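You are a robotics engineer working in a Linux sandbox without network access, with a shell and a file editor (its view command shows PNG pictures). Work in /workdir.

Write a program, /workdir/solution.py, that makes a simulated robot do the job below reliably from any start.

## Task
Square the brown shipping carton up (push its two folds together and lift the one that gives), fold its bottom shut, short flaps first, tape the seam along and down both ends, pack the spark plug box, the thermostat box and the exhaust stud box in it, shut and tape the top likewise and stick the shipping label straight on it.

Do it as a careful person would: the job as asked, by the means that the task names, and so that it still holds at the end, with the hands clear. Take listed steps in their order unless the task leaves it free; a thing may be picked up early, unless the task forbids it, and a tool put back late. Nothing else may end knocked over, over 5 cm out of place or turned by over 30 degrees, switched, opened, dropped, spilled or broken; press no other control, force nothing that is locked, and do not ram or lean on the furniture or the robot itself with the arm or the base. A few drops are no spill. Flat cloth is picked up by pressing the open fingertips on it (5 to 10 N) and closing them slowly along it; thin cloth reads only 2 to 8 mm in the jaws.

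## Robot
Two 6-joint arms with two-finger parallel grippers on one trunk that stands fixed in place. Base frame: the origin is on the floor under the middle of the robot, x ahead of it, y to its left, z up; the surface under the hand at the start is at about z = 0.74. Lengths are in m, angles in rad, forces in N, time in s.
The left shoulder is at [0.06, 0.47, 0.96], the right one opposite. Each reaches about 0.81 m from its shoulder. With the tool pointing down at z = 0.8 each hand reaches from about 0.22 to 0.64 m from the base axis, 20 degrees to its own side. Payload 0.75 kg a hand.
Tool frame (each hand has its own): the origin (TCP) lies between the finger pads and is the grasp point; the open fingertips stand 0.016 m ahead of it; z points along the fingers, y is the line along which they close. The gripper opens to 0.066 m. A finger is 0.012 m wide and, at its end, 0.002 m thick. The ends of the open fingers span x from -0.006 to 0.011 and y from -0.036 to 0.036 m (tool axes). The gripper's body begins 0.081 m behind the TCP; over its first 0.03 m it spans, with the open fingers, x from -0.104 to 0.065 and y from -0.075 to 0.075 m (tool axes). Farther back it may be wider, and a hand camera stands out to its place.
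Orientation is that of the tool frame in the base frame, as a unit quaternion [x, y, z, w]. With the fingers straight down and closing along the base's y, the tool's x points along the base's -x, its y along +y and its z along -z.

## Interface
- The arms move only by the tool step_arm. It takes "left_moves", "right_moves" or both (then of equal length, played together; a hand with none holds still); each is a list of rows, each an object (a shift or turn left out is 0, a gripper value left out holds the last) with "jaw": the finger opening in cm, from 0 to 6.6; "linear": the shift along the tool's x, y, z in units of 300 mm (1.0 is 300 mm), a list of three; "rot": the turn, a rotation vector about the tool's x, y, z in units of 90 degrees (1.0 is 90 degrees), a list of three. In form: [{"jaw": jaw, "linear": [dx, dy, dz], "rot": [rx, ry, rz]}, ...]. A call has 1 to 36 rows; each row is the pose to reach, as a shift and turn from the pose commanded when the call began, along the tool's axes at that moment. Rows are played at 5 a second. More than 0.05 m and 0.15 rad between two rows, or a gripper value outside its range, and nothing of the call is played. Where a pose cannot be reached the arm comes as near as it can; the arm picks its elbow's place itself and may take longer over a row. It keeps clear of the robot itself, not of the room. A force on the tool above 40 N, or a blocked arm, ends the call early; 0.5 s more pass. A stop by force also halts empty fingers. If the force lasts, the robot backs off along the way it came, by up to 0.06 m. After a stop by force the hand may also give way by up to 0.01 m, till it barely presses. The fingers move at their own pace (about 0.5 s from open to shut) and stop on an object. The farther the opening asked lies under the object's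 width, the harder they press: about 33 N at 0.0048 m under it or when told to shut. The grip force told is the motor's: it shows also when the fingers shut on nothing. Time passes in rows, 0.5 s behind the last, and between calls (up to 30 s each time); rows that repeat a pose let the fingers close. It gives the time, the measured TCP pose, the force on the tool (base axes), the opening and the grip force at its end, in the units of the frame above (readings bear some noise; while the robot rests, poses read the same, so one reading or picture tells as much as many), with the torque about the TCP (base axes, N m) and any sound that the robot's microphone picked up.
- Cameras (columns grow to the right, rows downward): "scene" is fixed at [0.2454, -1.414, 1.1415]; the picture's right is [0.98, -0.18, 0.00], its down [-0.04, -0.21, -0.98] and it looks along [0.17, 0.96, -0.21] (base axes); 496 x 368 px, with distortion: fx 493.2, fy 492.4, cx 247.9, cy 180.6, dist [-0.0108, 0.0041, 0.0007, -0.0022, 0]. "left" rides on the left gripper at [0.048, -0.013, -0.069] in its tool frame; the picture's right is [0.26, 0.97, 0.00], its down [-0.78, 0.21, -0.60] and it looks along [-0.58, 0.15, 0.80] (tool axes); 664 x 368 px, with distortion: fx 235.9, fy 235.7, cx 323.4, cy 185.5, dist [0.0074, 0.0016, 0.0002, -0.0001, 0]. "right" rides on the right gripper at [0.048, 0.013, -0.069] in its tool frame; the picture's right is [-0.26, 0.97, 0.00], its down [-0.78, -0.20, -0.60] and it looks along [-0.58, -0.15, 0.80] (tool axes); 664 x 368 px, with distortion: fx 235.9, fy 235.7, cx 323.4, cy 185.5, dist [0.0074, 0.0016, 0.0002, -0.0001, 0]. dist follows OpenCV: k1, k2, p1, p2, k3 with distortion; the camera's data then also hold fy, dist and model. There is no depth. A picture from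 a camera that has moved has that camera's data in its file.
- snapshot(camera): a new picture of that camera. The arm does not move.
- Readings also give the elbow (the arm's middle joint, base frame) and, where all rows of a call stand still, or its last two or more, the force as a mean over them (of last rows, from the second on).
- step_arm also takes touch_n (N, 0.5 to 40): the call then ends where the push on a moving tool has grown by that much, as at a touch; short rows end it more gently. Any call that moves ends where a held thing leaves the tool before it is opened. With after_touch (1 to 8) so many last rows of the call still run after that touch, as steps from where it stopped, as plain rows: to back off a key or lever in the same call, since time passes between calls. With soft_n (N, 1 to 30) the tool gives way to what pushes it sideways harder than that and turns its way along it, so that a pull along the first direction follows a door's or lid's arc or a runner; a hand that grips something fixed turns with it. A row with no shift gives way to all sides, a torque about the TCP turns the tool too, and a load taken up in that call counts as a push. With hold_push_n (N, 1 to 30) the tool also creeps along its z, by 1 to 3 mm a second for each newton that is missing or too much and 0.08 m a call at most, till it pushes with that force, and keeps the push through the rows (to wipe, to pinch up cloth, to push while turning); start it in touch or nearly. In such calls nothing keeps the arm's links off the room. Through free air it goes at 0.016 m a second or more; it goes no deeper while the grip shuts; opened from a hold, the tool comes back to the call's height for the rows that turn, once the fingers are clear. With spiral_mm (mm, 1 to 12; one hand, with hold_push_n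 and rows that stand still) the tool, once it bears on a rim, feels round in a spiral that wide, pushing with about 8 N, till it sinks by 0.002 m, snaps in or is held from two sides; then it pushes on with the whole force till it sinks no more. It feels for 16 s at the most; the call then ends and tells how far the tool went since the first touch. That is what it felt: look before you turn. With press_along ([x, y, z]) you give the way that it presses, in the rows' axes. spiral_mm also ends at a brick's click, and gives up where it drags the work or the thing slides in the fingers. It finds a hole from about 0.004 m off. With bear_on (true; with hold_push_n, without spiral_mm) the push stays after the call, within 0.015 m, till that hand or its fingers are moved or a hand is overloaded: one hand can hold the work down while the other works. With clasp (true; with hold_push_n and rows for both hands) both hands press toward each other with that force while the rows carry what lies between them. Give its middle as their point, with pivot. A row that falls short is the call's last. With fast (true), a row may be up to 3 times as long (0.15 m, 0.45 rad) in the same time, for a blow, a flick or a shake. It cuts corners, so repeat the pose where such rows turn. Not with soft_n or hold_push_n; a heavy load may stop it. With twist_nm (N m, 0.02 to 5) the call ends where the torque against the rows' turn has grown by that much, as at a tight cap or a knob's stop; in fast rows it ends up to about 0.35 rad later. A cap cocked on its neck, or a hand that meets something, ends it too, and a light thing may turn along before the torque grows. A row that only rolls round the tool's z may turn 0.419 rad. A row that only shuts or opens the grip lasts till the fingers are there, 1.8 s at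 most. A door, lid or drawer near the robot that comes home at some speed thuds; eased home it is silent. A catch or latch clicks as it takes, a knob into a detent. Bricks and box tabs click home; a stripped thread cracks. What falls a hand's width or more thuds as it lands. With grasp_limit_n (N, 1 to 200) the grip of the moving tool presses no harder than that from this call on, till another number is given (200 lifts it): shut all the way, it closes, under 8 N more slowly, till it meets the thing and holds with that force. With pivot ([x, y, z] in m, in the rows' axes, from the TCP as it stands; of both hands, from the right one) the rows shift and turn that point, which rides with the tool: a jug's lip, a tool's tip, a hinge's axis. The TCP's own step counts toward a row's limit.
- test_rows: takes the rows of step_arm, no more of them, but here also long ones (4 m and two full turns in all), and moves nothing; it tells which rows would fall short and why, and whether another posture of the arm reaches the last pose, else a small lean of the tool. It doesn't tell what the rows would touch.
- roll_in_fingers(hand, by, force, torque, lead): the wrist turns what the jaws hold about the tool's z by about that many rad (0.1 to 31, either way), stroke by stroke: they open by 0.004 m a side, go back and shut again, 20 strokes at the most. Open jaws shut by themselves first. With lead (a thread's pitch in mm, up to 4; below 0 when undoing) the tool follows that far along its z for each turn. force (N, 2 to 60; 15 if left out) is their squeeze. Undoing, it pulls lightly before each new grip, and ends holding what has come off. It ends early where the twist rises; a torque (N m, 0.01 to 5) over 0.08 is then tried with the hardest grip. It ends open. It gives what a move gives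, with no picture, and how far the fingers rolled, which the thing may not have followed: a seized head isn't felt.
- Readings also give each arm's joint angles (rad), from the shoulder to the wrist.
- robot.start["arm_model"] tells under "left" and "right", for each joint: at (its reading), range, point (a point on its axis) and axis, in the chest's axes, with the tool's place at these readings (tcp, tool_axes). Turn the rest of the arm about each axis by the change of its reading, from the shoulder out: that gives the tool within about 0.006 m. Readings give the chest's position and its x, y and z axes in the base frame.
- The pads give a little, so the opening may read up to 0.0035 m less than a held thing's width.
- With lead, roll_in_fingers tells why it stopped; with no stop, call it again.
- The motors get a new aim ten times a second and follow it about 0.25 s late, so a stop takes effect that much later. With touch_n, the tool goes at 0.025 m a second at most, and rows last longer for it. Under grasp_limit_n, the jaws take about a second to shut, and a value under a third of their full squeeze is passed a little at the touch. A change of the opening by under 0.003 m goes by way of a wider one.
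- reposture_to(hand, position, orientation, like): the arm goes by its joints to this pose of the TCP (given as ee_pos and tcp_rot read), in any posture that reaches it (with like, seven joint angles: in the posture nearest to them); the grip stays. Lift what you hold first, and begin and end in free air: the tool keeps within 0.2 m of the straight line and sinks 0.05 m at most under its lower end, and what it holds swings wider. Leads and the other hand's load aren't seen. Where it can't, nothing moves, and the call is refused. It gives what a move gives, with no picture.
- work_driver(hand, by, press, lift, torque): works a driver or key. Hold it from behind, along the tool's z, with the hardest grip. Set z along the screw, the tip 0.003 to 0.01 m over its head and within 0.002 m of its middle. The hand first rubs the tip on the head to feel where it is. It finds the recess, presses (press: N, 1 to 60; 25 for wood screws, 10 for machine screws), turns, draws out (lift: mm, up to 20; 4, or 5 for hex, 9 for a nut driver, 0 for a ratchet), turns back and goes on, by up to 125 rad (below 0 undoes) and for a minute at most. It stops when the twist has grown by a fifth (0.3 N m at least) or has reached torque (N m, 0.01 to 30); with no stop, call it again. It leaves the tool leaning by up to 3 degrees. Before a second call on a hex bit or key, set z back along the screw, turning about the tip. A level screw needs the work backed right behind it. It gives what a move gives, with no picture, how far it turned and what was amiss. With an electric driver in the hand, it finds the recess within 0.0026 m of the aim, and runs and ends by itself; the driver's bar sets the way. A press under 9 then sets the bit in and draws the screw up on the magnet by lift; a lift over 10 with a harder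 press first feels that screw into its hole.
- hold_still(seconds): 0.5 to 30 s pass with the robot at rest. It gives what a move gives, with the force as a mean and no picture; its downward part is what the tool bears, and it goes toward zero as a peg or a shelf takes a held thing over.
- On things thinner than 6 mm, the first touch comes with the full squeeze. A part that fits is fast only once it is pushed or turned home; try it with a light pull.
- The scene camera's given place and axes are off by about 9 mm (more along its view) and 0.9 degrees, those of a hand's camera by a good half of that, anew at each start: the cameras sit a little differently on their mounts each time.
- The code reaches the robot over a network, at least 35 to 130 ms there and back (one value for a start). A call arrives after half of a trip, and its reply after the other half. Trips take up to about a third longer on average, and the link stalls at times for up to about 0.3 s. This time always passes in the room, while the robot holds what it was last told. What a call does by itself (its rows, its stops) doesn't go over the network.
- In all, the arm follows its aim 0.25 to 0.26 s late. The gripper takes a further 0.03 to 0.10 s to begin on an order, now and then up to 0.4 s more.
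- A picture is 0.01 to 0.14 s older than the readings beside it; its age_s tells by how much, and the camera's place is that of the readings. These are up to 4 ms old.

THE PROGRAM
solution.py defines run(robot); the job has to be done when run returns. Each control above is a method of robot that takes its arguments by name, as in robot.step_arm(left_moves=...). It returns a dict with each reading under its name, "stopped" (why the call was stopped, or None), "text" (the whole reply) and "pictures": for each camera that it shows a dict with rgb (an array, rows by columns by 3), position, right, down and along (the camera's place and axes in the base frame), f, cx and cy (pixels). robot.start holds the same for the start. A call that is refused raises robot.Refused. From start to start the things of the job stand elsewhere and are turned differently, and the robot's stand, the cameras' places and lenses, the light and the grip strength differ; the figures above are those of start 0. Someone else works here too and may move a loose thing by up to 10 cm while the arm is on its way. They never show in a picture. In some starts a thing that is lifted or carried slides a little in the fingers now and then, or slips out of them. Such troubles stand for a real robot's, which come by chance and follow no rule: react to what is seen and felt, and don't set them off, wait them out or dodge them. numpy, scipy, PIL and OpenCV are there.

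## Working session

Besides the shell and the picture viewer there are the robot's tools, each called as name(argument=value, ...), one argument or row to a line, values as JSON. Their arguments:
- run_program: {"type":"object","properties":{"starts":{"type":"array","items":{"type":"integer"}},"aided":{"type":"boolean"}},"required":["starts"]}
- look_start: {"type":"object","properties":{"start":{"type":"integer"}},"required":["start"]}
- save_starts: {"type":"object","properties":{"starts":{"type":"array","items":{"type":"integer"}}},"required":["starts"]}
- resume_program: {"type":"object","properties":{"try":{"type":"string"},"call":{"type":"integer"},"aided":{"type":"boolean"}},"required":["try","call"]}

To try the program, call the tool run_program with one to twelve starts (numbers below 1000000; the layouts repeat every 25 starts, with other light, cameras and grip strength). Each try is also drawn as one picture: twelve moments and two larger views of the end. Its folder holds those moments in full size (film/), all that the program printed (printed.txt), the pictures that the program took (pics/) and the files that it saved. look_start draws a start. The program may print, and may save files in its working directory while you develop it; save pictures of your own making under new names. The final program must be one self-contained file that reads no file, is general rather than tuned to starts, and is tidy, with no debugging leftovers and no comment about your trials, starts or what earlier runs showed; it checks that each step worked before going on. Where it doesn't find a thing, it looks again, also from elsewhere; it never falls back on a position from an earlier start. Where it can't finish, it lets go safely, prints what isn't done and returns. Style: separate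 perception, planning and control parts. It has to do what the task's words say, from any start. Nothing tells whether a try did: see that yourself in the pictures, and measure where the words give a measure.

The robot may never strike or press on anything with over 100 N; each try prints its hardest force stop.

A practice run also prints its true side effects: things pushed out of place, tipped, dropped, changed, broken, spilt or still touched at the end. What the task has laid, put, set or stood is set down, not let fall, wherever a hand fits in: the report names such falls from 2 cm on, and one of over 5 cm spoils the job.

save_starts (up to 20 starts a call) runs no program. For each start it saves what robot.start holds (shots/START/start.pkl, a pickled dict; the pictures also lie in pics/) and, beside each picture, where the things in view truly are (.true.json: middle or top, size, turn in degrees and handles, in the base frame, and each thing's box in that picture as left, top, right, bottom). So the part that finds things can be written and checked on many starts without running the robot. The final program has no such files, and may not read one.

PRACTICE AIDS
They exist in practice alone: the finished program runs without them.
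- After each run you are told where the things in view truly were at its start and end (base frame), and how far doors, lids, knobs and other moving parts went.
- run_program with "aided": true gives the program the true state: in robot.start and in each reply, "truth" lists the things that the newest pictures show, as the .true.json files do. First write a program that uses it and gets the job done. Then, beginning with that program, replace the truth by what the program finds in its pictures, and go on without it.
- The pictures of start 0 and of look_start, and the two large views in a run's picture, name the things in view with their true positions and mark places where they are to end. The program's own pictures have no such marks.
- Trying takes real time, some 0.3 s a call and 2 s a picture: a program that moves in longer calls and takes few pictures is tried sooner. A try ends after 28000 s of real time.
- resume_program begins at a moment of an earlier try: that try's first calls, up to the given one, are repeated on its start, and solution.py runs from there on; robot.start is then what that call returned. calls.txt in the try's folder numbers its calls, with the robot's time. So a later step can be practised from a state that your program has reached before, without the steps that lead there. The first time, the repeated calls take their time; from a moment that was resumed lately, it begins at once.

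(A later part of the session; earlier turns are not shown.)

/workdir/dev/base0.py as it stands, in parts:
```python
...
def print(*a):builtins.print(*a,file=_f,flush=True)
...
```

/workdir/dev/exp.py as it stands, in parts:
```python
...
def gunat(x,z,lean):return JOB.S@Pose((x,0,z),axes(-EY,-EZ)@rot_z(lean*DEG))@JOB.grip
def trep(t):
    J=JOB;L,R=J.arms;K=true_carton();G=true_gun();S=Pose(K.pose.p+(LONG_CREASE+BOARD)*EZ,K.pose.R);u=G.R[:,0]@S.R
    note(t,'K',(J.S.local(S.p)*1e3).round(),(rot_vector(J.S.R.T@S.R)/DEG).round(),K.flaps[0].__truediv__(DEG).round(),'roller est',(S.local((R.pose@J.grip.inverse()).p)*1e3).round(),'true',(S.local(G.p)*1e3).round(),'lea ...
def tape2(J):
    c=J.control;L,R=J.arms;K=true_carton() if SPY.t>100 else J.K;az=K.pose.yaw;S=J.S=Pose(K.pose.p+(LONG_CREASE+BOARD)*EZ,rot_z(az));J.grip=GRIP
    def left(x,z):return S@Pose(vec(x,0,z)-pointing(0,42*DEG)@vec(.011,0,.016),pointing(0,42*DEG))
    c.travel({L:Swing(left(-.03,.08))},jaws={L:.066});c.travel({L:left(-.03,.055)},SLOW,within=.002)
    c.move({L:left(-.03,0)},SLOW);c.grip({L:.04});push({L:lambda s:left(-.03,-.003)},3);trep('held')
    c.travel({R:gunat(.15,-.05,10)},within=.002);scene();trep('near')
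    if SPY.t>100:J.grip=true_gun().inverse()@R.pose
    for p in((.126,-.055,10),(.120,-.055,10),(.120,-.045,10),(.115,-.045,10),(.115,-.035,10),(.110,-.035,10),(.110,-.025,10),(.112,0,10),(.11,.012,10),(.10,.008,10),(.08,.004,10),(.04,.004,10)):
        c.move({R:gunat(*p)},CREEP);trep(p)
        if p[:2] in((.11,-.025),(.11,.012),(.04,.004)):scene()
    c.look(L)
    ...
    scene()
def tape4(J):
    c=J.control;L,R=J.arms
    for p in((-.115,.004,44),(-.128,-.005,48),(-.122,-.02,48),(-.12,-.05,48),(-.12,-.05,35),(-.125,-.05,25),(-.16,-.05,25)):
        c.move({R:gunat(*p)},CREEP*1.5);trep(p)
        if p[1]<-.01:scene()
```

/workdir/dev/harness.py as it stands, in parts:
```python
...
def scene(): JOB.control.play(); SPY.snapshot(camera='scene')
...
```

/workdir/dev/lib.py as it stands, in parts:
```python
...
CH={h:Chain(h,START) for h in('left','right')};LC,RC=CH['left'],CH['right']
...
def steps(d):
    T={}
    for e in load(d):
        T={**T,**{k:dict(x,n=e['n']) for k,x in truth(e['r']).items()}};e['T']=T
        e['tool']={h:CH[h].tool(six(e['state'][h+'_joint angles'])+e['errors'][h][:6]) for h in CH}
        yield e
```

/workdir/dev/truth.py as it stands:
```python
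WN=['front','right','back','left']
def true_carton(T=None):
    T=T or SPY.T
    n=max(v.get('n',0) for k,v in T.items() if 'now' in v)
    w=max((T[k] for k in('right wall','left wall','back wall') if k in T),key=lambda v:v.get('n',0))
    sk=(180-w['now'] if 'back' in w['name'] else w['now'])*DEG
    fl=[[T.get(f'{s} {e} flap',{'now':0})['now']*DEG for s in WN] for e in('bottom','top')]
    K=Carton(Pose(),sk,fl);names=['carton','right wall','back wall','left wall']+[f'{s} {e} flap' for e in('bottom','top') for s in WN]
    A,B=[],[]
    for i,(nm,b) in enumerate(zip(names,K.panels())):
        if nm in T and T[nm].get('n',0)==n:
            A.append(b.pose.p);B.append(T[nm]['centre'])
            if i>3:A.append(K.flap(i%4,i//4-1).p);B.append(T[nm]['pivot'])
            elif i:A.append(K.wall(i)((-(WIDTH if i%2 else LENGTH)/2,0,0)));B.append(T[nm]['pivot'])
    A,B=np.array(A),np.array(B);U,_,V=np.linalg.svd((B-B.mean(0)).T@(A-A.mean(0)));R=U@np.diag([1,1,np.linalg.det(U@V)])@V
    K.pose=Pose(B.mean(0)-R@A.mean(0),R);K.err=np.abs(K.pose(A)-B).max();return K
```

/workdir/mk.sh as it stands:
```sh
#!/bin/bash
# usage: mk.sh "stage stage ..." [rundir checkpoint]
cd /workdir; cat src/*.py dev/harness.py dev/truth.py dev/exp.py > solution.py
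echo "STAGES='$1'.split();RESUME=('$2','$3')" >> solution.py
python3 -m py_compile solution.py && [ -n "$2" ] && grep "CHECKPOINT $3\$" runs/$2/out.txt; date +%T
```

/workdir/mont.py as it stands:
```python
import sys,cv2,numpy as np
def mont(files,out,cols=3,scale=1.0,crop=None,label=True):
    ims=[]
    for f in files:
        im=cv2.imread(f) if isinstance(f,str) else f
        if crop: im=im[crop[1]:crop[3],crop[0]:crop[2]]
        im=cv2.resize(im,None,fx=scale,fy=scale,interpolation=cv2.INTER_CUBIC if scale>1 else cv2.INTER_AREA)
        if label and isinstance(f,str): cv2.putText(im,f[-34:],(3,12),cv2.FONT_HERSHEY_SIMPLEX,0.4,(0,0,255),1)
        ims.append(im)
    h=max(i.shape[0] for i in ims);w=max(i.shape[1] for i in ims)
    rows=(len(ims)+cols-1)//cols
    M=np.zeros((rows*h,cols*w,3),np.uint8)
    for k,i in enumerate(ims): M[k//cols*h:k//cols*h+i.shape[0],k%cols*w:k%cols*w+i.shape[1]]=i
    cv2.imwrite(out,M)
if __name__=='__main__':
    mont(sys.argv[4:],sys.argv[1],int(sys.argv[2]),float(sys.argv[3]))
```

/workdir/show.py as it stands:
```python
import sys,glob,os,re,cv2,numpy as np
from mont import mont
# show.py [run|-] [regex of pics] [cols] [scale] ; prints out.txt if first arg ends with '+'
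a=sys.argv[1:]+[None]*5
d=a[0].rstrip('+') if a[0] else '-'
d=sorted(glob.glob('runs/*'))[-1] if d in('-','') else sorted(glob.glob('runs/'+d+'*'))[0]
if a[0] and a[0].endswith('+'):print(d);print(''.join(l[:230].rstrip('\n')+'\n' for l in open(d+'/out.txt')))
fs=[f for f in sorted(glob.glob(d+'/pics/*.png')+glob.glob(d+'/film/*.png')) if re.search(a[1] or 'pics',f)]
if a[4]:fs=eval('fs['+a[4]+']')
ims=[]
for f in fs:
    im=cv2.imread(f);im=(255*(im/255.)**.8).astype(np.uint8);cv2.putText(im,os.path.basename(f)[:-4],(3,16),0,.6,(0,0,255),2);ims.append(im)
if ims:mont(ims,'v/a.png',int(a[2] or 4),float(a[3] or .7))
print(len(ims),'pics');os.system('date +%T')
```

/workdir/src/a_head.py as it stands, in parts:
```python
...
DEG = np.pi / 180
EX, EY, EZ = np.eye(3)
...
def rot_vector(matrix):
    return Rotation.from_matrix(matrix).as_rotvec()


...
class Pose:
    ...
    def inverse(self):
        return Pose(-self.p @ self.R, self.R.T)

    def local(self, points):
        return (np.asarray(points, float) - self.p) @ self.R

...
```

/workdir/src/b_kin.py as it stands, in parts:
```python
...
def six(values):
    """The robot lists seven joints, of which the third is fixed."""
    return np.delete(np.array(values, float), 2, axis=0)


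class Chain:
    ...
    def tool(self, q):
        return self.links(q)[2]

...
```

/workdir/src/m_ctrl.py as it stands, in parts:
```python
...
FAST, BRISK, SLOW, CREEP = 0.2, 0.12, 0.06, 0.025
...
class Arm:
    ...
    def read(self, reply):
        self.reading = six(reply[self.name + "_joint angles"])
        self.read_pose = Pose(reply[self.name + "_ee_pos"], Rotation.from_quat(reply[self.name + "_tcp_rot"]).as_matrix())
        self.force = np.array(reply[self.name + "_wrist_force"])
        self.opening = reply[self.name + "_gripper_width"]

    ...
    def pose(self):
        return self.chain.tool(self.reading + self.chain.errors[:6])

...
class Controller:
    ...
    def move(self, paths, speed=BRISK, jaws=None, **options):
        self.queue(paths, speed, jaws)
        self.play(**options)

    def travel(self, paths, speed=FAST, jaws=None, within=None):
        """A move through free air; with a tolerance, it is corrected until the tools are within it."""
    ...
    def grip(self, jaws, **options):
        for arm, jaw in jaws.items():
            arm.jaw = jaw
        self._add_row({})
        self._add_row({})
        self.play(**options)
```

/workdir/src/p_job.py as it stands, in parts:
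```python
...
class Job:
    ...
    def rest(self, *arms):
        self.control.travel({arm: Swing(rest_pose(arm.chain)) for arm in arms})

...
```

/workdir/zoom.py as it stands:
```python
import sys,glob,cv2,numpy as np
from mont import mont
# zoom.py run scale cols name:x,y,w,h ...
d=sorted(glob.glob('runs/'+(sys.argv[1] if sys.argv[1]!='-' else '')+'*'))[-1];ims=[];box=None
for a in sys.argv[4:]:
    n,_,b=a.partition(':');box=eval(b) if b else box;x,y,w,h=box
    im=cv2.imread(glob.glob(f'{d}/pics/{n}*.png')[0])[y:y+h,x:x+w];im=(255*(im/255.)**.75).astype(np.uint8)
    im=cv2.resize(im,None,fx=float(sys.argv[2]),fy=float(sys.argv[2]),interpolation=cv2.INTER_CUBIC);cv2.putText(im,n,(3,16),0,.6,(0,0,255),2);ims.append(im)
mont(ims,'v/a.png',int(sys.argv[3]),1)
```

```bash
cd /workdir && python3 show.py + scene 5 .8
```

```text
23:22:29
runs/031_start14
[153 256s]    left over [0 -0 1]
[153 256s] held K [0 -0 -0] [-0 -0 -0] [90 90 90 90] roller est [201 14 8] true [204 38 2] lean [10 -4] Fr [0 -5 -4] dq [4 20 2 3 -8 10] 0.0218 Fl 9.0
[158 260s] near K [0 -0 -0] [-0 -0 -0] [90 90 90 90] roller est [153 0 -50] true [149 24 -56] lean [11 -1] Fr [1 4 -11] dq [-2 1 -0 -0 1 -17] 0.0218 Fl 9.0
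[159 263s] (0.126, -0.055, 10) K [0 -0 -0] [-0 -0 -0] [90 90 90 90] roller est [127 -0 -58] true [130 1 -59] lean [11 0] Fr [-4 17 -3] dq [0 5 3 -13 0 12] 0.0218 Fl 9.0
[160 264s] (0.12, -0.055, 10) K [0 -0 -0] [-0 -0 -0] [90 90 90 90] roller est [122 1 -56] true [123 4 -56] lean [10 1] Fr [5 -14 -6] dq [-1 2 5 -31 3 26] 0.0218 Fl 9.0
[161 265s] (0.12, -0.045, 10) K [0 -0 -0] [-0 -0 -0] [90 90 90 90] roller est [122 -0 -49] true [123 1 -49] lean [11 0] Fr [2 2 -14] dq [2 8 2 -17 -3 11] 0.0218 Fl 9.0
[162 266s] (0.115, -0.045, 10) K [0 -0 -0] [-0 -0 -0] [90 90 90 90] roller est [122 1 -46] true [124 3 -46] lean [12 1] Fr [6 -14 -8] dq [-3 4 -0 -21 -6 -0] 0.0218 Fl 9.0
[163 267s] (0.115, -0.035, 10) K [0 -0 -0] [-0 -0 -0] [90 90 90 90] roller est [121 -1 -40] true [123 0 -41] lean [11 0] Fr [4 3 -12] dq [-1 8 5 -25 -4 5] 0.0218 Fl 10.0
[164 268s] (0.11, -0.035, 10) K [0 -0 -0] [-0 -0 -0] [90 90 90 90] roller est [122 1 -38] true [124 2 -39] lean [12 0] Fr [8 -11 -7] dq [-9 4 7 -40 -2 13] 0.0218 Fl 9.0
[165 270s] (0.11, -0.025, 10) K [0 -0 -0] [-0 -0 0] [90 90 90 90] roller est [121 -1 -31] true [123 -0 -31] lean [12 -0] Fr [4 3 -15] dq [-4 10 6 -39 -7 12] 0.0218 Fl 8.0
[167 272s] (0.112, 0, 10) K [0 -0 -0] [-0 -0 0] [90 90 90 90] roller est [119 -0 -3] true [123 -1 -4] lean [12 -0] Fr [2 3 -13] dq [-6 5 4 -14 -1 -5] 0.0218 Fl 8.0
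[168 274s] (0.11, 0.012, 10) K [0 -0 -0] [-0 -0 0] [90 90 90 90] roller est [111 -1 8] true [113 -1 8] lean [10 -0] Fr [0 3 -14] dq [3 5 4 -18 -3 22] 0.0218 Fl 8.0
[170 275s] (0.1, 0.008, 10) K [0 -0 -0] [-0 -0 0] [90 90 90 90] roller est [105 2 9] true [108 5 9] lean [11 2] Fr [1 0 4] dq [0 -3 8 -38 4 28] 0.0218 Fl 9.0
[171 277s] !! heard rip
[171 277s] (0.08, 0.004, 10) K [0 -0 -0] [-0 -0 0] [90 90 90 90] roller est [84 3 9] true [87 5 9] lean [11 2] Fr [6 -12 -6] dq [-1 -4 -3 -22 -2 10] 0.0218 Fl 10.0
[172 279s] !! heard rip
[172 279s] (0.04, 0.004, 10) K [0 -0 -0] [-0 -0 0] [90 90 90 90] roller est [44 6 10] true [47 6 9] lean [11 2] Fr [9 -11 -6] dq [1 -2 -3 -32 -0 17] 0.0218 Fl 9.0
[174 279s] cpu 0.4
[175 281s] CHECKPOINT tape2
[176 282s] left up K [0 -0 -0] [-0 -0 0] [90 90 90 90] roller est [43 6 10] true [46 6 9] lean [11 2] Fr [6 -9 -5] dq [3 -0 -6 -32 -2 19] 0.0218 Fl -8.0
[179 290s] (0, 0.004, 15) K [0 -0 -0] [-0 -0 0] [90 90 90 90] roller est [1 6 9] true [5 7 10] lean [16 2] Fr [10 -11 -6] dq [-0 -3 2 -28 5 21] 0.0218 Fl -6.0
[180 292s] (-0.05, 0.004, 25) K [0 -0 -0] [-0 -0 0] [90 90 90 90] roller est [-49 5 7] true [-45 6 9] lean [27 2] Fr [13 -11 -8] dq [1 5 -4 -19 -1 5] 0.0218 Fl -5.0
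[181 294s] !! heard snap
[181 294s] (-0.09, 0.004, 35) K [0 -0 -0] [-0 -0 0] [90 90 90 90] roller est [-90 5 7] true [-88 6 9] lean [36 2] Fr [18 -12 -8] dq [-0 1 1 -17 5 8] 0.0218 Fl -3.0
[182 294s] cpu 0.1
[183 295s] CHECKPOINT tape3
[184 298s] (-0.115, 0.004, 44) K [0 -0 -0] [-0 -0 0] [90 90 90 90] roller est [-116 5 6] true [-115 6 8] lean [45 2] Fr [24 -14 -8] dq [2 3 3 -19 8 12] 0.0218 Fl -3.0
[185 300s] (-0.128, -0.005, 48) K [2 -0 -0] [-0 -0 -0] [90 90 90 90] roller est [-133 2 -11] true [-130 2 -8] lean [49 1] Fr [29 -16 -8] dq [1 3 16 -7 8 32] 0.0218 Fl -1.0
[186 301s] (-0.122, -0.02, 48) K [3 -0 -0] [-0 -0 -0] [90 90 90 90] roller est [-129 4 -17] true [-128 5 -14] lean [47 2] Fr [-33 17 -2] dq [1 -19 24 -11 16 40] 0.0218 Fl -2.0
[188 304s] (-0.12, -0.05, 48) K [5 -0 -0] [-0 -0 0] [90 90 90 90] roller est [-129 5 -57] true [-127 8 -54] lean [49 2] Fr [11 -6 -3] dq [1 13 5 -11 13 27] 0.0218 Fl -1.0
[190 307s] (-0.12, -0.05, 35) K [9 -1 -0] [-0 -0 1] [90 90 90 90] roller est [-134 4 -49] true [-132 5 -48] lean [34 1] Fr [-23 15 -3] dq [2 -7 10 -7 9 30] 0.0218 Fl -2.0
[192 309s] (-0.125, -0.05, 25) K [9 -1 -0] [-0 -0 1] [90 90 90 90] roller est [-139 4 -48] true [-137 4 -49] lean [24 1] Fr [-16 12 -5] dq [1 -4 2 -2 7 23] 0.0218 Fl -1.0
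[194 311s] (-0.16, -0.05, 25) K [9 -1 -0] [-0 -0 1] [90 90 90 90] roller est [-173 3 -54] true [-169 5 -54] lean [25 1] Fr [20 -12 -9] dq [3 6 4 -2 7 21] 0.0218 Fl -0.0
[195 311s] cpu 0.1
[196 312s] CHECKPOINT tape4

10 pics
```

View /workdir/v/a.png

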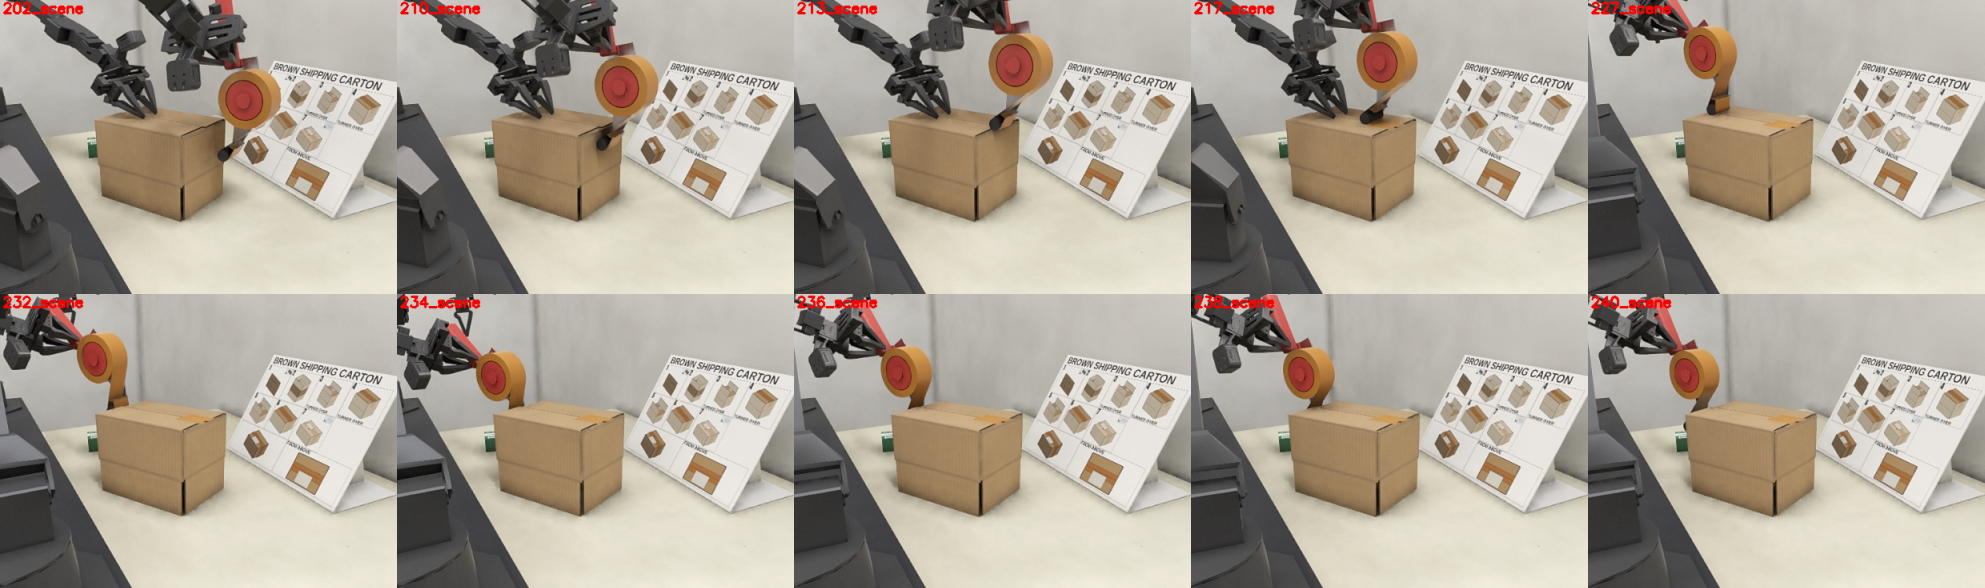

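```bash
cd /workdir && python3 zoom.py 031 4 3 210:130,90,170,110 213 217 227 232 240
```

```text
(no output)
```

View /workdir/v/a.png

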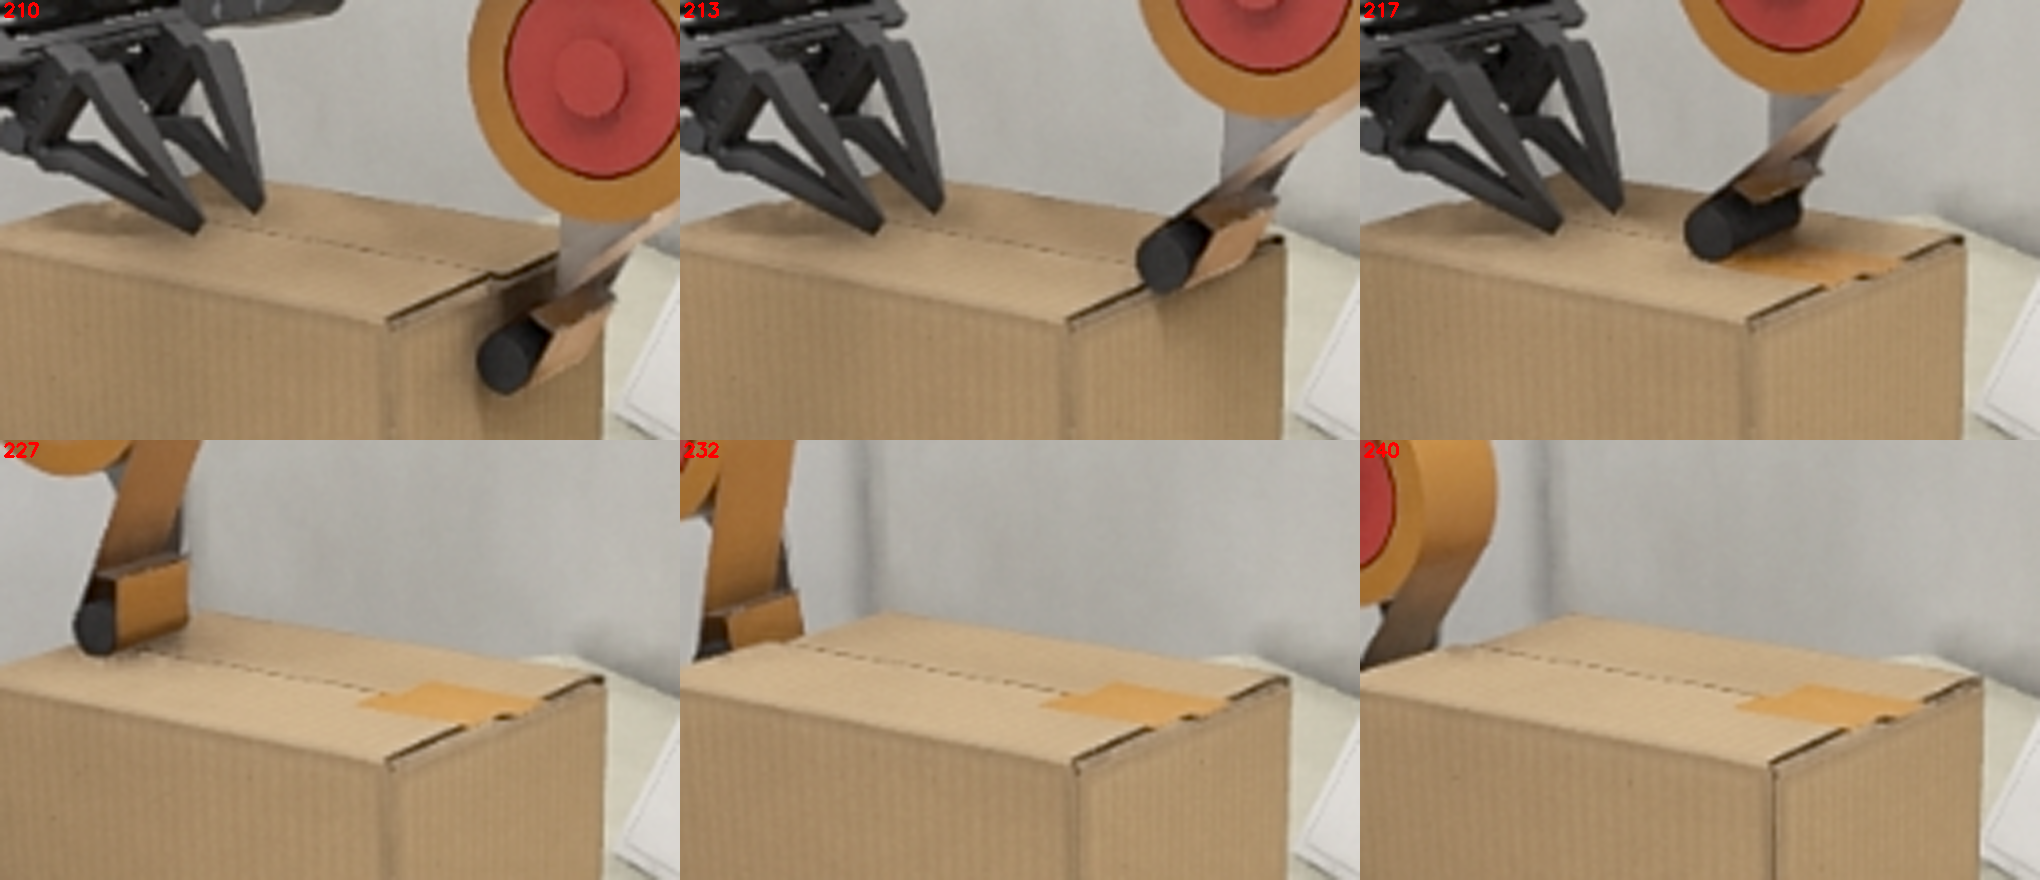

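```bash
cd /workdir && cat > dev/kp.py <<'E'
exec(open('/workdir/dev/lib.py').read())
def jac(ch,q):
    P=ch.tool(q);J=[]
    for j in range(6):
        Q=ch.tool(q+1e-5*np.eye(6)[j]);J.append(np.r_[Q.p-P.p,rot_vector(Q.R@P.R.T)]/1e-5)
    return np.array(J).T
h=sys.argv[2] if len(sys.argv)>2 else 'right'
for e in steps(sys.argv[1]):
    if e['kind']!='step_arm' or e['n']<int(sys.argv[3]) or e['n']>int(sys.argv[4]):continue
    s=e['state'];q=six(s[h+'_joint angles']);tau=jac(CH[h],q).T@np.r_[s[h+'_wrist_force'],s[h+'_torque']]
    print(e['n'],tau.round(2),((q+e['errors'][h][:6]-e['aim'][h])*1e3).round(),np.degrees(q).round(1))
E
python3 dev/kp.py 031 right 154 190
```

```text
154 [ 0.38 -0.13 -0.26  0.06  0.09  0.03] [ -7.  13.   7.  44.  -1. -31.] [ 34.2  -5.3 117.  143.5 -15.7  27.5]
155 [-0.08  5.86  4.34  0.36 -1.17  0.04] [ 5. 10.  5. 14. -5. -0.] [ 34.9  -5.5 116.9 141.8 -15.9  29.3]
156 [-0.2   5.44  4.65  0.47 -1.5   0.13] [2. 1. 4. 2. 1. 4.] [ 34.7  -6.  116.8 141.1 -15.6  29.5]
157 [-0.74  5.63  4.19  0.45 -1.29  0.18] [ -2.   1.  -0.  -0.   1. -17.] [ 34.5  -6.  116.6 141.  -15.6  28.3]
159 [ 0.88  3.2  -2.19  0.01  1.25  0.13] [  0.   5.   3. -13.   0.  12.] [ 39.1 -10.4 122.3 128.1 -17.1  44. ]
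160 [-1.39  1.35  5.72  0.74 -1.82  0.22] [ -1.   2.   5. -31.   3.  26.] [ 40.2 -10.4 122.2 125.5 -17.8  46.9]
161 [-0.93  6.2   5.62  0.44 -1.21 -0.07] [  2.   8.   2. -17.  -3.  11.] [ 40.4 -10.8 120.7 130.9 -19.4  41.2]
162 [-1.94  2.09  6.64  0.33 -2.53 -0.22] [ -3.   4.  -0. -21.  -6.  -0.] [ 41.1 -10.8 120.4 129.4 -20.3  42.3]
163 [-1.65  5.26  4.69  0.3  -1.29 -0.06] [ -1.   8.   5. -25.  -4.   5.] [ 41.2 -11.2 119.3 133.1 -21.5  38.4]
164 [-2.83  1.59  5.44  0.17 -2.57 -0.19] [ -9.   4.   7. -40.  -2.  13.] [ 41.7 -11.2 119.2 131.  -22.1  40.5]
165 [-1.79  6.64  6.04  0.16 -1.73 -0.31] [ -4.  10.   6. -39.  -7.  12.] [ 42.  -11.4 117.7 134.4 -23.7  36.8]
167 [-0.92  6.06  5.58  0.31 -1.46 -0.16] [ -6.   5.   4. -14.  -1.  -5.] [ 41.5 -12.9 113.8 143.2 -26.9  27.6]
168 [-0.17  6.55  5.86  0.78 -1.27  0.08] [  3.   5.   4. -18.  -3.  22.] [ 42.4 -13.2 111.8 145.  -29.1  26.9]
170 [-0.61 -1.95 -1.93 -0.2   0.4   0.12] [  0.  -3.   8. -38.   4.  28.] [ 44.2 -13.  112.2 140.6 -29.2  31.3]
171 [-1.62  0.29  4.36  0.56 -2.13  0.11] [ -1.  -4.  -3. -22.  -2.  10.] [ 47.9 -11.8 111.1 136.6 -31.4  36.7]
172 [-2.46  0.36  4.47  0.65 -2.38  0.12] [  1.  -2.  -3. -32.  -0.  17.] [ 55.   -8.8 108.2 130.3 -36.4  45.5]
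176 [-1.27  0.31  3.64  0.6  -1.71  0.03] [  3.  -0.  -6. -32.  -2.  19.] [ 55.1  -8.7 108.  130.3 -36.5  45.6]
177 [-1.13  0.35  2.91  0.48 -1.34  0.04] [  3.  -0.  -6. -32.  -2.  19.] [ 55.1  -8.7 108.  130.3 -36.5  45.6]
178 [-0.9  -0.21  2.13  0.29 -1.1  -0.01] [  3.   2.  -8. -32.  -4.  19.] [ 55.1  -8.6 107.9 130.3 -36.6  45.6]
179 [-2.48  0.22  4.52  1.01 -2.55  0.08] [ -0.  -3.   2. -28.   5.  21.] [ 64.8  -2.5 101.8 123.5 -46.1  51.7]
180 [-2.76  1.39  5.35  1.81 -2.99  0.09] [  1.   5.  -4. -19.  -1.   5.] [ 76.2  10.7  87.3 118.8 -61.2  50. ]
181 [-4.03  0.88  4.9   1.74 -3.92  0.11] [ -0.   1.   1. -17.   5.   8.] [ 83.2  24.6  70.3 116.  -72.7  43.3]
184 [-5.18  0.63  4.53  1.63 -5.26  0.11] [  2.   3.   3. -19.   8.  12.] [ 87.3  38.   52.6 113.1 -81.3  34.1]
185 [-6.38  1.19  4.62  1.85 -6.29  0.26] [ 1.  3. 16. -7.  8. 32.] [ 88.8  45.8  43.3 112.2 -84.8  30.5]
186 [ 7.54  4.41 -2.69  0.58  7.09  0.17] [  1. -19.  24. -11.  16.  40.] [ 88.5  42.8  49.8 111.6 -82.5  34.9]
188 [-2.31  0.89  2.26  1.16 -2.16  0.21] [  1.  13.   5. -11.  13.  27.] [ 88.4  44.9  54.  111.  -80.7  39.3]
190 [ 4.82  4.11 -2.76 -0.16  5.05  0.12] [ 2. -7. 10. -7.  9. 30.] [ 85.3  31.1  69.7 115.  -71.8  51. ]
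```

```bash
cd /workdir && python3 - <<'E'
s=open('dev/exp.py').read()
i=s.index("    for p in((.126,-.055,10)");j=s.index("def tape4")
s=s[:i]+'''def tape2b(J):
    c=J.control;L,R=J.arms
    c.travel({R:gunat(.135,-.06,-10)},SLOW,within=.002);trep('ready')
    for p in((.115,-.06,-10),(.115,-.05,-10),(.105,-.05,-10),(.105,-.04,-10),(.095,-.04,-10),(.095,-.03,-10),(.085,-.03,-10),(.085,-.02,-10),(.09,-.005,-10),(.1,.008,-5),(.08,-.006,0),(.04,-.006,10)):
        c.move({R:gunat(*p)},CREEP);trep(p)
        if p[:2] in((.115,-.05),(.105,-.04),(.095,-.03),(.085,-.02),(.04,-.006)):scene()
def tape3(J):
    c=J.control;L,R=J.arms
    c.move({L:L.aim+.04*EZ},SLOW);c.move({L:L.aim-.16*J.S.R[:,0]});J.rest(L)
    for p in((0,-.006,15),(-.04,-.006,25),(-.08,-.006,35)):c.move({R:gunat(*p)},SLOW);trep(p);scene()
'''+s[j:]
s=s.replace("for p in((-.115,.004,44),","for p in((-.108,-.006,44),")
s=s.replace("K.flaps[0].__truediv__(DEG).round(),'roller est',(S.local((R.pose@J.grip.inverse()).p)*1e3).round(),","")
open('dev/exp.py','w').write(s)
E
./mk.sh "gunpick2 tape2 tape2b tape3 tape4" 030_start14 gunpick2; python3 dev/dry.py | cut -c1-200 | head -8
```

```text
[142 241s] CHECKPOINT gunpick2
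23:23:11
ck tape2 153
 in reach
    raise Failure(f"the {self.name} arm cannot reach {np.round(pose.p, 3)}")
sol.Failure: the right arm cannot reach [ 0.476 -0.243  1.044]

) if hasattr(JOB, name) else lambda: globals()[name](JOB))()
  File "/workdir/solution.py", line 998, in <lambda>
    (getattr(JOB, name) if hasattr(JOB, name) else lambda: globals()[name](JOB))()
```

resume_program(
  try="030_start14",
  call=142,
  aided=true,
)

```text
start 14: the program ran to its end; ended at 259 s after 18 calls; force stops 0; side effects: pc carton back bottom is still touched; pc carton front bottom is still touched; pc gun is still touched; picture: runs/032_start14/film.png
truly, at the start (base frame, m): brown shipping carton middle [0.38, -0.102, 0.742], turned -72.0 degrees; spark plug box middle [0.412, 0.134, 0.76], turned -172.0 degrees; brown shipping carton inside top [0.338, -0.117, 0.818], turned -72.0 degrees; thermostat box middle [0.337, 0.244, 0.76], turned -13.0 degrees; exhaust stud box middle [0.561, 0.061, 0.755], turned 36.0 degrees; shipping label middle [0.55, 0.197, 0.815], turned -88.0 degrees; brown shipping carton left wall middle [0.369, -0.069, 0.748], turned to 2.0 degrees (shut 90.0, open 0.0); brown shipping carton left bottom flap middle [0.288, -0.096, 0.748], turned to 0.0 degrees (shut 90.0, open 0.0); brown shipping carton front bottom flap middle [0.296, -0.131, 0.742], turned to 0.0 degrees (shut 90.0, open 0.0); brown shipping carton left top flap middle [0.449, -0.042, 0.748], turned to 0.0 degrees (shut 90.0, open 0.0); brown shipping carton front top flap middle [0.464, -0.074, 0.742], turned to 0.0 degrees (shut 90.0, open 0.0); brown shipping carton back wall middle [0.427, -0.245, 0.751], turned to 178.0 degrees (shut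 90.0, open 0.0); brown shipping carton back bottom flap middle [0.343, -0.273, 0.751], turned to 0.0 degrees (shut 90.0, open 0.0); brown shipping carton back top flap middle [0.512, -0.216, 0.751], turned to 0.0 degrees (shut 90.0, open 0.0); brown shipping carton right wall middle [0.439, -0.278, 0.744], turned to 2.0 degrees (shut 90.0, open 0.0); brown shipping carton right bottom flap middle [0.358, -0.305, 0.744], turned to -0.0 degrees (shut 90.0, open 0.0)
truly, at the end (base frame, m): brown shipping carton middle [0.318, -0.133, 0.866], turned -61.0 degrees; spark plug box middle [0.412, 0.134, 0.76], turned -172.0 degrees; brown shipping carton inside top [0.385, -0.096, 0.911], turned -61.0 degrees; thermostat box middle [0.337, 0.244, 0.76], turned -13.0 degrees; exhaust stud box middle [0.561, 0.061, 0.755], turned 36.0 degrees; shipping label middle [0.55, 0.197, 0.815], turned -88.0 degrees; brown shipping carton left bottom flap middle [0.349, -0.035, 0.913], turned to 90.0 degrees (shut 90.0, open 0.0); brown shipping carton front bottom flap middle [0.351, -0.115, 0.917], turned to 90.3 degrees (shut 90.0, open 0.0); brown shipping carton back bottom flap middle [0.422, -0.083, 0.917], turned to 90.3 degrees (shut 90.0, open 0.0); red tape gun middle [0.495, -0.238, 1.017], turned -64.0 degrees; brown shipping carton left wall middle [0.332, -0.001, 0.866], turned to 87.4 degrees (shut 90.0, open 0.0); brown shipping carton right bottom flap middle [0.423, -0.163, 0.913], turned to 90.0 degrees (shut 90.0, open 0.0); brown shipping carton back wall middle [0.455, -0.065, 0.866], turned to 92.6 degrees (shut 90.0, open 0.0); brown shipping carton right wall middle [0.44, -0.197, 0.866], turned to 87.4 degrees (shut 90.0, open 0.0); brown shipping carton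 front top flap middle [0.318, -0.133, 0.778], turned to 1.0 degrees (shut 90.0, open 0.0); brown shipping carton right top flap middle [0.44, -0.197, 0.782], turned to -0.0 degrees (shut 90.0, open 0.0)
truly, parts that move: brown shipping carton left wall turns from 90 (shut) to 0 (open) degrees: 2 at the start, 2 to 87.4 on the way, 87.4 at the end; brown shipping carton left bottom flap turns from 90 (shut) to 0 (open) degrees: 0 at the start, 0 to 90 on the way, 90 at the end; brown shipping carton front bottom flap turns from 90 (shut) to 0 (open) degrees: 0 at the start, 0 to 90.3 on the way, 90.3 at the end; brown shipping carton left top flap turns from 90 (shut) to 0 (open) degrees: 0 at the start, 0 to 0 on the way, 0 at the end; brown shipping carton front top flap turns from 90 (shut) to 0 (open) degrees: 0 at the start, 0 to 1 on the way, 1 at the end; brown shipping carton back wall turns from 90 (shut) to 0 (open) degrees: 178 at the start, 92.6 to 178 on the way, 92.6 at the end; brown shipping carton back bottom flap turns from 90 (shut) to 0 (open) degrees: 0 at the start, 0 to 90.3 on the way, 90.3 at the end; brown shipping carton back top flap turns from 90 (shut) to 0 (open) degrees: 0 at the start, 0 to 1.6 on the way, 1.1 at the end
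ck tape2 157
ch
    raise Failure(f"the {self.name} arm cannot reach {np.round(pose.p, 3)}")
<run_path>.Failure: the right arm cannot reach [ 0.469 -0.249  1.046]
```

```bash
cd /workdir && python3 show.py + scene 5 .8; python3 zoom.py - 2.3 5 $(ls runs/032*/pics/*scene.png | xargs -n1 basename | cut -c1-3 | sed '1d;2s/$/:130,90,170,120/')
```

```text
23:25:12
runs/032_start14
[151 254s]    left over [-1 -1 1]
[151 254s] held K [-0 -1 0] [-0 0 0] true [204 39 3] lean [10 -4] Fr [1 -6 -6] dq [4 20 2 3 -8 10] 0.0218 Fl 13.0
[156 258s] near K [-0 -1 -0] [-0 0 0] true [149 27 -53] lean [11 -0] Fr [-0 6 -8] dq [0 -2 -2 -5 1 4] 0.0218 Fl 12.0
[156 258s] cpu 0.1
[157 259s] CHECKPOINT tape2
[157 259s] Traceback (most recent call last):
  File "solution.py", line 998, in run
    (getattr(JOB, name) if hasattr(JOB, name) else lambda: globals()[name](JOB))()
  File "solution.py", line 998, in <lambda>
    (getattr(JOB, name) if hasattr(JOB, name) else lambda: globals()[name](JOB))()
  File "solution.py", line 1248, in tape2b
    c.travel({R:gunat(.135,-.06,-10)},SLOW,within=.002);trep('ready')
  File "solution.py", line 888, in travel
    self.move(paths, speed, jaws)
  File "solution.py", line 883, in move
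    self.queue(paths, speed, jaws)
  File "solution.py", line 833, in queue
    joints = np.([track(share) for share in shares])
  File "solution.py", line 791, in <lambda>
    return lambda share: self.reach(path(share), np.sign(first[4]))
  File "solution.py", line 796, in reach
    raise Failure(f"the {self.name} arm cannot reach {np.round(pose.p, 3)}")
<run_path>.Failure: the right arm cannot reach [0.469 -0.249 1.046]


2 pics
```

View /workdir/v/a.png

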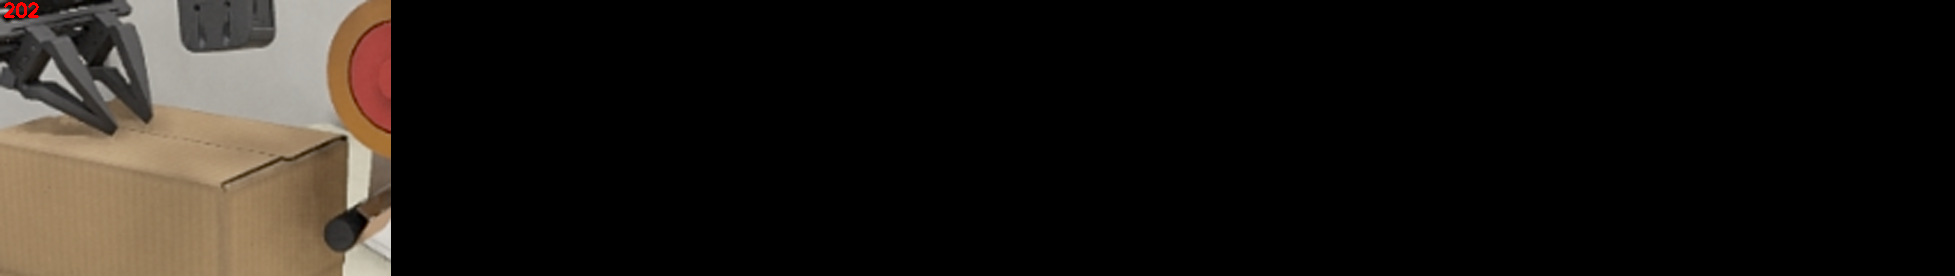

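```bash
cd /workdir && python3 - <<'E'
s=open('dev/exp.py').read()
i=s.index("def tape2b");j=s.index("def tape3")
s=s[:i]+s[i:j].replace(",-10)",",6)").replace(",-5)",",6)").replace(",0),",",8),")+s[j:]
open('dev/exp.py','w').write(s)
E
./mk.sh "gunpick2 tape2 tape2b tape3 tape4" 032_start14 tape2; python3 dev/dry.py | cut -c1-200 | head -8
cat > zs.sh <<'E'
# zs.sh box scale cols : zoom all scene pics of the last run
d=$(ls -d runs/* | tail -1); python3 zoom.py - $2 $3 $(ls $d/pics/*scene.png | xargs -n1 basename | cut -d_ -f1 | sed "1s/\$/:$1/")
E
chmod +x zs.sh
```

```text
[157 259s] CHECKPOINT tape2
23:25:18
ck tape2b 176
ck tape3 186
ck tape4 199
54s] cpu 0.1
[199 55s] CHECKPOINT tape4
```

resume_program(
  try="032_start14",
  call=157,
  aided=true,
)

```text
start 14: the program ran to its end; ended at 314 s after 42 calls; force stops 0; side effects: pc carton is still touched; pc gun is still touched; picture: runs/033_start14/film.png
truly, at the start (base frame, m): brown shipping carton middle [0.38, -0.102, 0.742], turned -72.0 degrees; spark plug box middle [0.412, 0.134, 0.76], turned -172.0 degrees; brown shipping carton inside top [0.338, -0.117, 0.818], turned -72.0 degrees; thermostat box middle [0.337, 0.244, 0.76], turned -13.0 degrees; exhaust stud box middle [0.561, 0.061, 0.755], turned 36.0 degrees; shipping label middle [0.55, 0.197, 0.815], turned -88.0 degrees; brown shipping carton left wall middle [0.369, -0.069, 0.748], turned to 2.0 degrees (shut 90.0, open 0.0); brown shipping carton left bottom flap middle [0.288, -0.096, 0.748], turned to 0.0 degrees (shut 90.0, open 0.0); brown shipping carton front bottom flap middle [0.296, -0.131, 0.742], turned to 0.0 degrees (shut 90.0, open 0.0); brown shipping carton left top flap middle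 [0.449, -0.042, 0.748], turned to 0.0 degrees (shut 90.0, open 0.0); brown shipping carton front top flap middle [0.464, -0.074, 0.742], turned to 0.0 degrees (shut 90.0, open 0.0); brown shipping carton back wall middle [0.427, -0.245, 0.751], turned to 178.0 degrees (shut 90.0, open 0.0); brown shipping carton back bottom flap middle [0.343, -0.273, 0.751], turned to 0.0 degrees (shut 90.0, open 0.0); brown shipping carton back top flap middle [0.512, -0.216, 0.751], turned to 0.0 degrees (shut 90.0, open 0.0); brown shipping carton right wall middle [0.439, -0.278, 0.744], turned to 2.0 degrees (shut 90.0, open 0.0); brown shipping carton right bottom flap middle [0.358, -0.305, 0.744], turned to -0.0 degrees (shut 90.0, open 0.0)
truly, at the end (base frame, m): brown shipping carton middle [0.211, 0.149, 0.866], turned -71.0 degrees; spark plug box middle [0.414, 0.136, 0.76], turned -170.0 degrees; brown shipping carton inside top [0.284, 0.174, 0.911], turned -71.0 degrees; thermostat box middle [0.365, 0.302, 0.76], turned -54.0 degrees; exhaust stud box middle [0.561, 0.061, 0.755], turned 36.0 degrees; shipping label middle [0.55, 0.197, 0.815], turned -88.0 degrees; red tape gun middle [0.308, 0.049, 1.016], turned -65.0 degrees; brown shipping carton right bottom flap middle [0.309, 0.104, 0.913], turned to 89.7 degrees (shut 90.0, open 0.0); brown shipping carton front bottom flap middle [0.247, 0.162, 0.917], turned to 90.0 degrees (shut 90.0, open 0.0); brown shipping carton back bottom flap middle [0.321, 0.184, 0.917], turned to 90.0 degrees (shut 90.0, open 0.0); brown shipping carton right wall middle [0.321, 0.067, 0.866], turned to 88.8 degrees (shut 90.0, open 0.0); brown shipping carton left bottom flap middle [0.26, 0.242, 0.913], turned to 89.7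 degrees (shut 90.0, open 0.0); brown shipping carton back wall middle [0.358, 0.197, 0.866], turned to 91.2 degrees (shut 90.0, open 0.0); brown shipping carton left wall middle [0.248, 0.279, 0.866], turned to 88.8 degrees (shut 90.0, open 0.0); brown shipping carton right top flap middle [0.321, 0.067, 0.782], turned to -0.0 degrees (shut 90.0, open 0.0); brown shipping carton front top flap middle [0.212, 0.15, 0.778], turned to 0.6 degrees (shut 90.0, open 0.0)
truly, parts that move: brown shipping carton left wall turns from 90 (shut) to 0 (open) degrees: 2 at the start, 2 to 88.8 on the way, 88.8 at the end; brown shipping carton left bottom flap turns from 90 (shut) to 0 (open) degrees: 0 at the start, 0 to 89.7 on the way, 89.7 at the end; brown shipping carton front bottom flap turns from 90 (shut) to 0 (open) degrees: 0 at the start, 0 to 90.3 on the way, 90 at the end; brown shipping carton left top flap turns from 90 (shut) to 0 (open) degrees: 0 at the start, 0 to 0 on the way, 0 at the end; brown shipping carton front top flap turns from 90 (shut) to 0 (open) degrees: 0 at the start, 0 to 1 on the way, 0.6 at the end; brown shipping carton back wall turns from 90 (shut) to 0 (open) degrees: 178 at the start, 91.2 to 178 on the way, 91.2 at the end; brown shipping carton back bottom flap turns from 90 (shut) to 0 (open) degrees: 0 at the start, 0 to 90.3 on the way, 90 at the end; brown shipping carton back top flap turns from 90 (shut) to 0 (open) degrees: 0 at the start, 0 to 1.6 on the way, 1.3 at the end
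ck tape2b 176
ck tape3 186
ck tape4 199
```

```bash
cd /workdir && python3 show.py + none; ./zs.sh 130,90,170,120 2.3 5
```

```text
23:29:15
runs/033_start14
[158 261s] ready K [-0 -1 0] [-0 0 0] true [137 -2 -60] lean [6 -1] Fr [-4 18 -3] dq [-4 -4 1 42 -7 -43] 0.0218 Fl 11.0
[159 263s] (0.115, -0.06, 6) K [-0 -1 0] [-0 0 0] true [124 1 -60] lean [7 0] Fr [4 -11 -4] dq [-7 -2 2 -25 -4 5] 0.0218 Fl 12.0
[160 265s] (0.115, -0.05, 6) K [-0 -1 0] [-0 0 0] true [123 -0 -52] lean [7 -0] Fr [3 3 -14] dq [-5 2 6 -38 -2 17] 0.0218 Fl 11.0
[162 266s] (0.105, -0.05, 6) K [-0 -1 -0] [-0 0 0] true [125 0 -51] lean [10 -0] Fr [9 -13 -7] dq [-16 0 4 -17 -3 -30] 0.0218 Fl 11.0
[163 268s] !! heard rip
[163 268s] (0.105, -0.04, 6) K [-0 -1 -0] [-0 0 0] true [124 0 -43] lean [10 -0] Fr [5 2 -15] dq [-12 1 9 -39 -1 -1] 0.0218 Fl 12.0
[165 269s] !! heard rip
[165 269s] (0.095, -0.04, 6) K [-0 -1 -0] [-0 0 0] true [124 -2 -42] lean [12 -1] Fr [10 -15 -10] dq [-20 -2 7 -28 -1 -24] 0.0218 Fl 11.0
[166 270s] (0.095, -0.03, 6) K [-0 -1 -0] [-0 0 0] true [123 -0 -34] lean [11 -1] Fr [7 2 -16] dq [-15 3 7 -44 -5 -2] 0.0218 Fl 11.0
[168 271s] (0.085, -0.03, 6) K [-6 -0 -0] [0 0 1] true [123 -5 -33] lean [13 -1] Fr [11 -14 -9] dq [-21 -4 8 -18 -3 -38] 0.0222 Fl 11.0
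[169 272s] (0.085, -0.02, 6) K [-6 -0 -0] [0 0 1] true [124 -2 -25] lean [13 -1] Fr [5 3 -16] dq [-17 0 13 -48 3 0] 0.0222 Fl 12.0
[171 274s] !! heard rip
[171 274s] (0.09, -0.005, 6) K [-7 0 -0] [-0 0 1] true [123 -4 -10] lean [12 -1] Fr [3 4 -15] dq [-11 1 11 -37 2 -5] 0.0222 Fl 10.0
[172 276s] (0.1, 0.008, 6) K [-7 0 -0] [-0 0 1] true [116 -5 6] lean [8 -1] Fr [2 3 -13] dq [-5 -4 10 -24 7 16] 0.0218 Fl 11.0
[173 278s] !! heard rip
[173 278s] (0.08, -0.006, 8) K [-7 0 -0] [-0 0 1] true [120 -1 1] lean [15 -0] Fr [6 1 7] dq [-21 -15 5 -37 6 -29] 0.0218 Fl 11.0
[174 281s] (0.04, -0.006, 10) K [-17 -0 -0] [-0 0 1] true [118 -1 2] lean [26 -1] Fr [15 -12 -7] dq [-19 -6 3 -33 -6 -42] 0.025 Fl 11.0
[175 281s] cpu 0.2
[176 282s] CHECKPOINT tape2b
[177 284s] !! heard snap
[180 292s] (0, -0.006, 15) K [-140 -3 0] [-0 0 3] true [139 -9 -12] lean [14 -3] Fr [10 -12 -10] dq [-3 -0 5 -8 7 21] 0.0218 Fl -7.0
[182 294s] (-0.04, -0.006, 25) K [-167 -3 0] [0 0 2] true [125 -4 -13] lean [24 -2] Fr [14 -12 -9] dq [-5 -0 7 -3 12 32] 0.0218 Fl -5.0
[184 296s] (-0.08, -0.006, 35) K [-204 10 0] [-0 -0 0] true [124 -14 -14] lean [34 -2] Fr [19 -12 -10] dq [-6 1 1 2 6 19] 0.0218 Fl -4.0
[185 296s] cpu 0.1
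[186 297s] CHECKPOINT tape3
[187 300s] (-0.108, -0.006, 44) K [-228 21 1] [0 -1 -1] true [122 -21 -15] lean [43 -1] Fr [25 -13 -9] dq [-8 -2 13 -7 9 24] 0.0218 Fl -3.0
[188 302s] (-0.128, -0.005, 48) K [-249 29 0] [-0 0 -5] true [126 -21 -13] lean [47 1] Fr [31 -13 -8] dq [-7 1 9 -1 9 28] 0.0218 Fl -3.0
[189 304s] (-0.122, -0.02, 48) K [-250 29 0] [0 0 -5] true [127 -22 -17] lean [46 2] Fr [-33 15 -0] dq [0 -25 12 -3 11 22] 0.0218 Fl -2.0
[191 306s] (-0.12, -0.05, 48) K [-251 29 0] [-0 0 -5] true [150 -16 -38] lean [51 2] Fr [-0 -0 8] dq [-9 -9 8 -29 1 -11] 0.0218 Fl -2.0
[193 309s] (-0.12, -0.05, 35) K [-257 31 0] [0 0 -6] true [139 -18 -46] lean [34 3] Fr [-24 12 -3] dq [1 -21 12 -17 16 26] 0.0218 Fl -1.0
[195 311s] (-0.125, -0.05, 25) K [-257 31 0] [0 0 -6] true [132 -19 -49] lean [24 2] Fr [-22 11 -4] dq [0 -16 7 -13 15 21] 0.0218 Fl -1.0
[197 313s] (-0.16, -0.05, 25) K [-287 42 0] [-0 0 -10] true [137 -19 -55] lean [25 3] Fr [25 -9 -8] dq [-4 3 7 -21 7 28] 0.0218 Fl -1.0
[198 313s] cpu 0.1
[199 314s] CHECKPOINT tape4

0 pics
```

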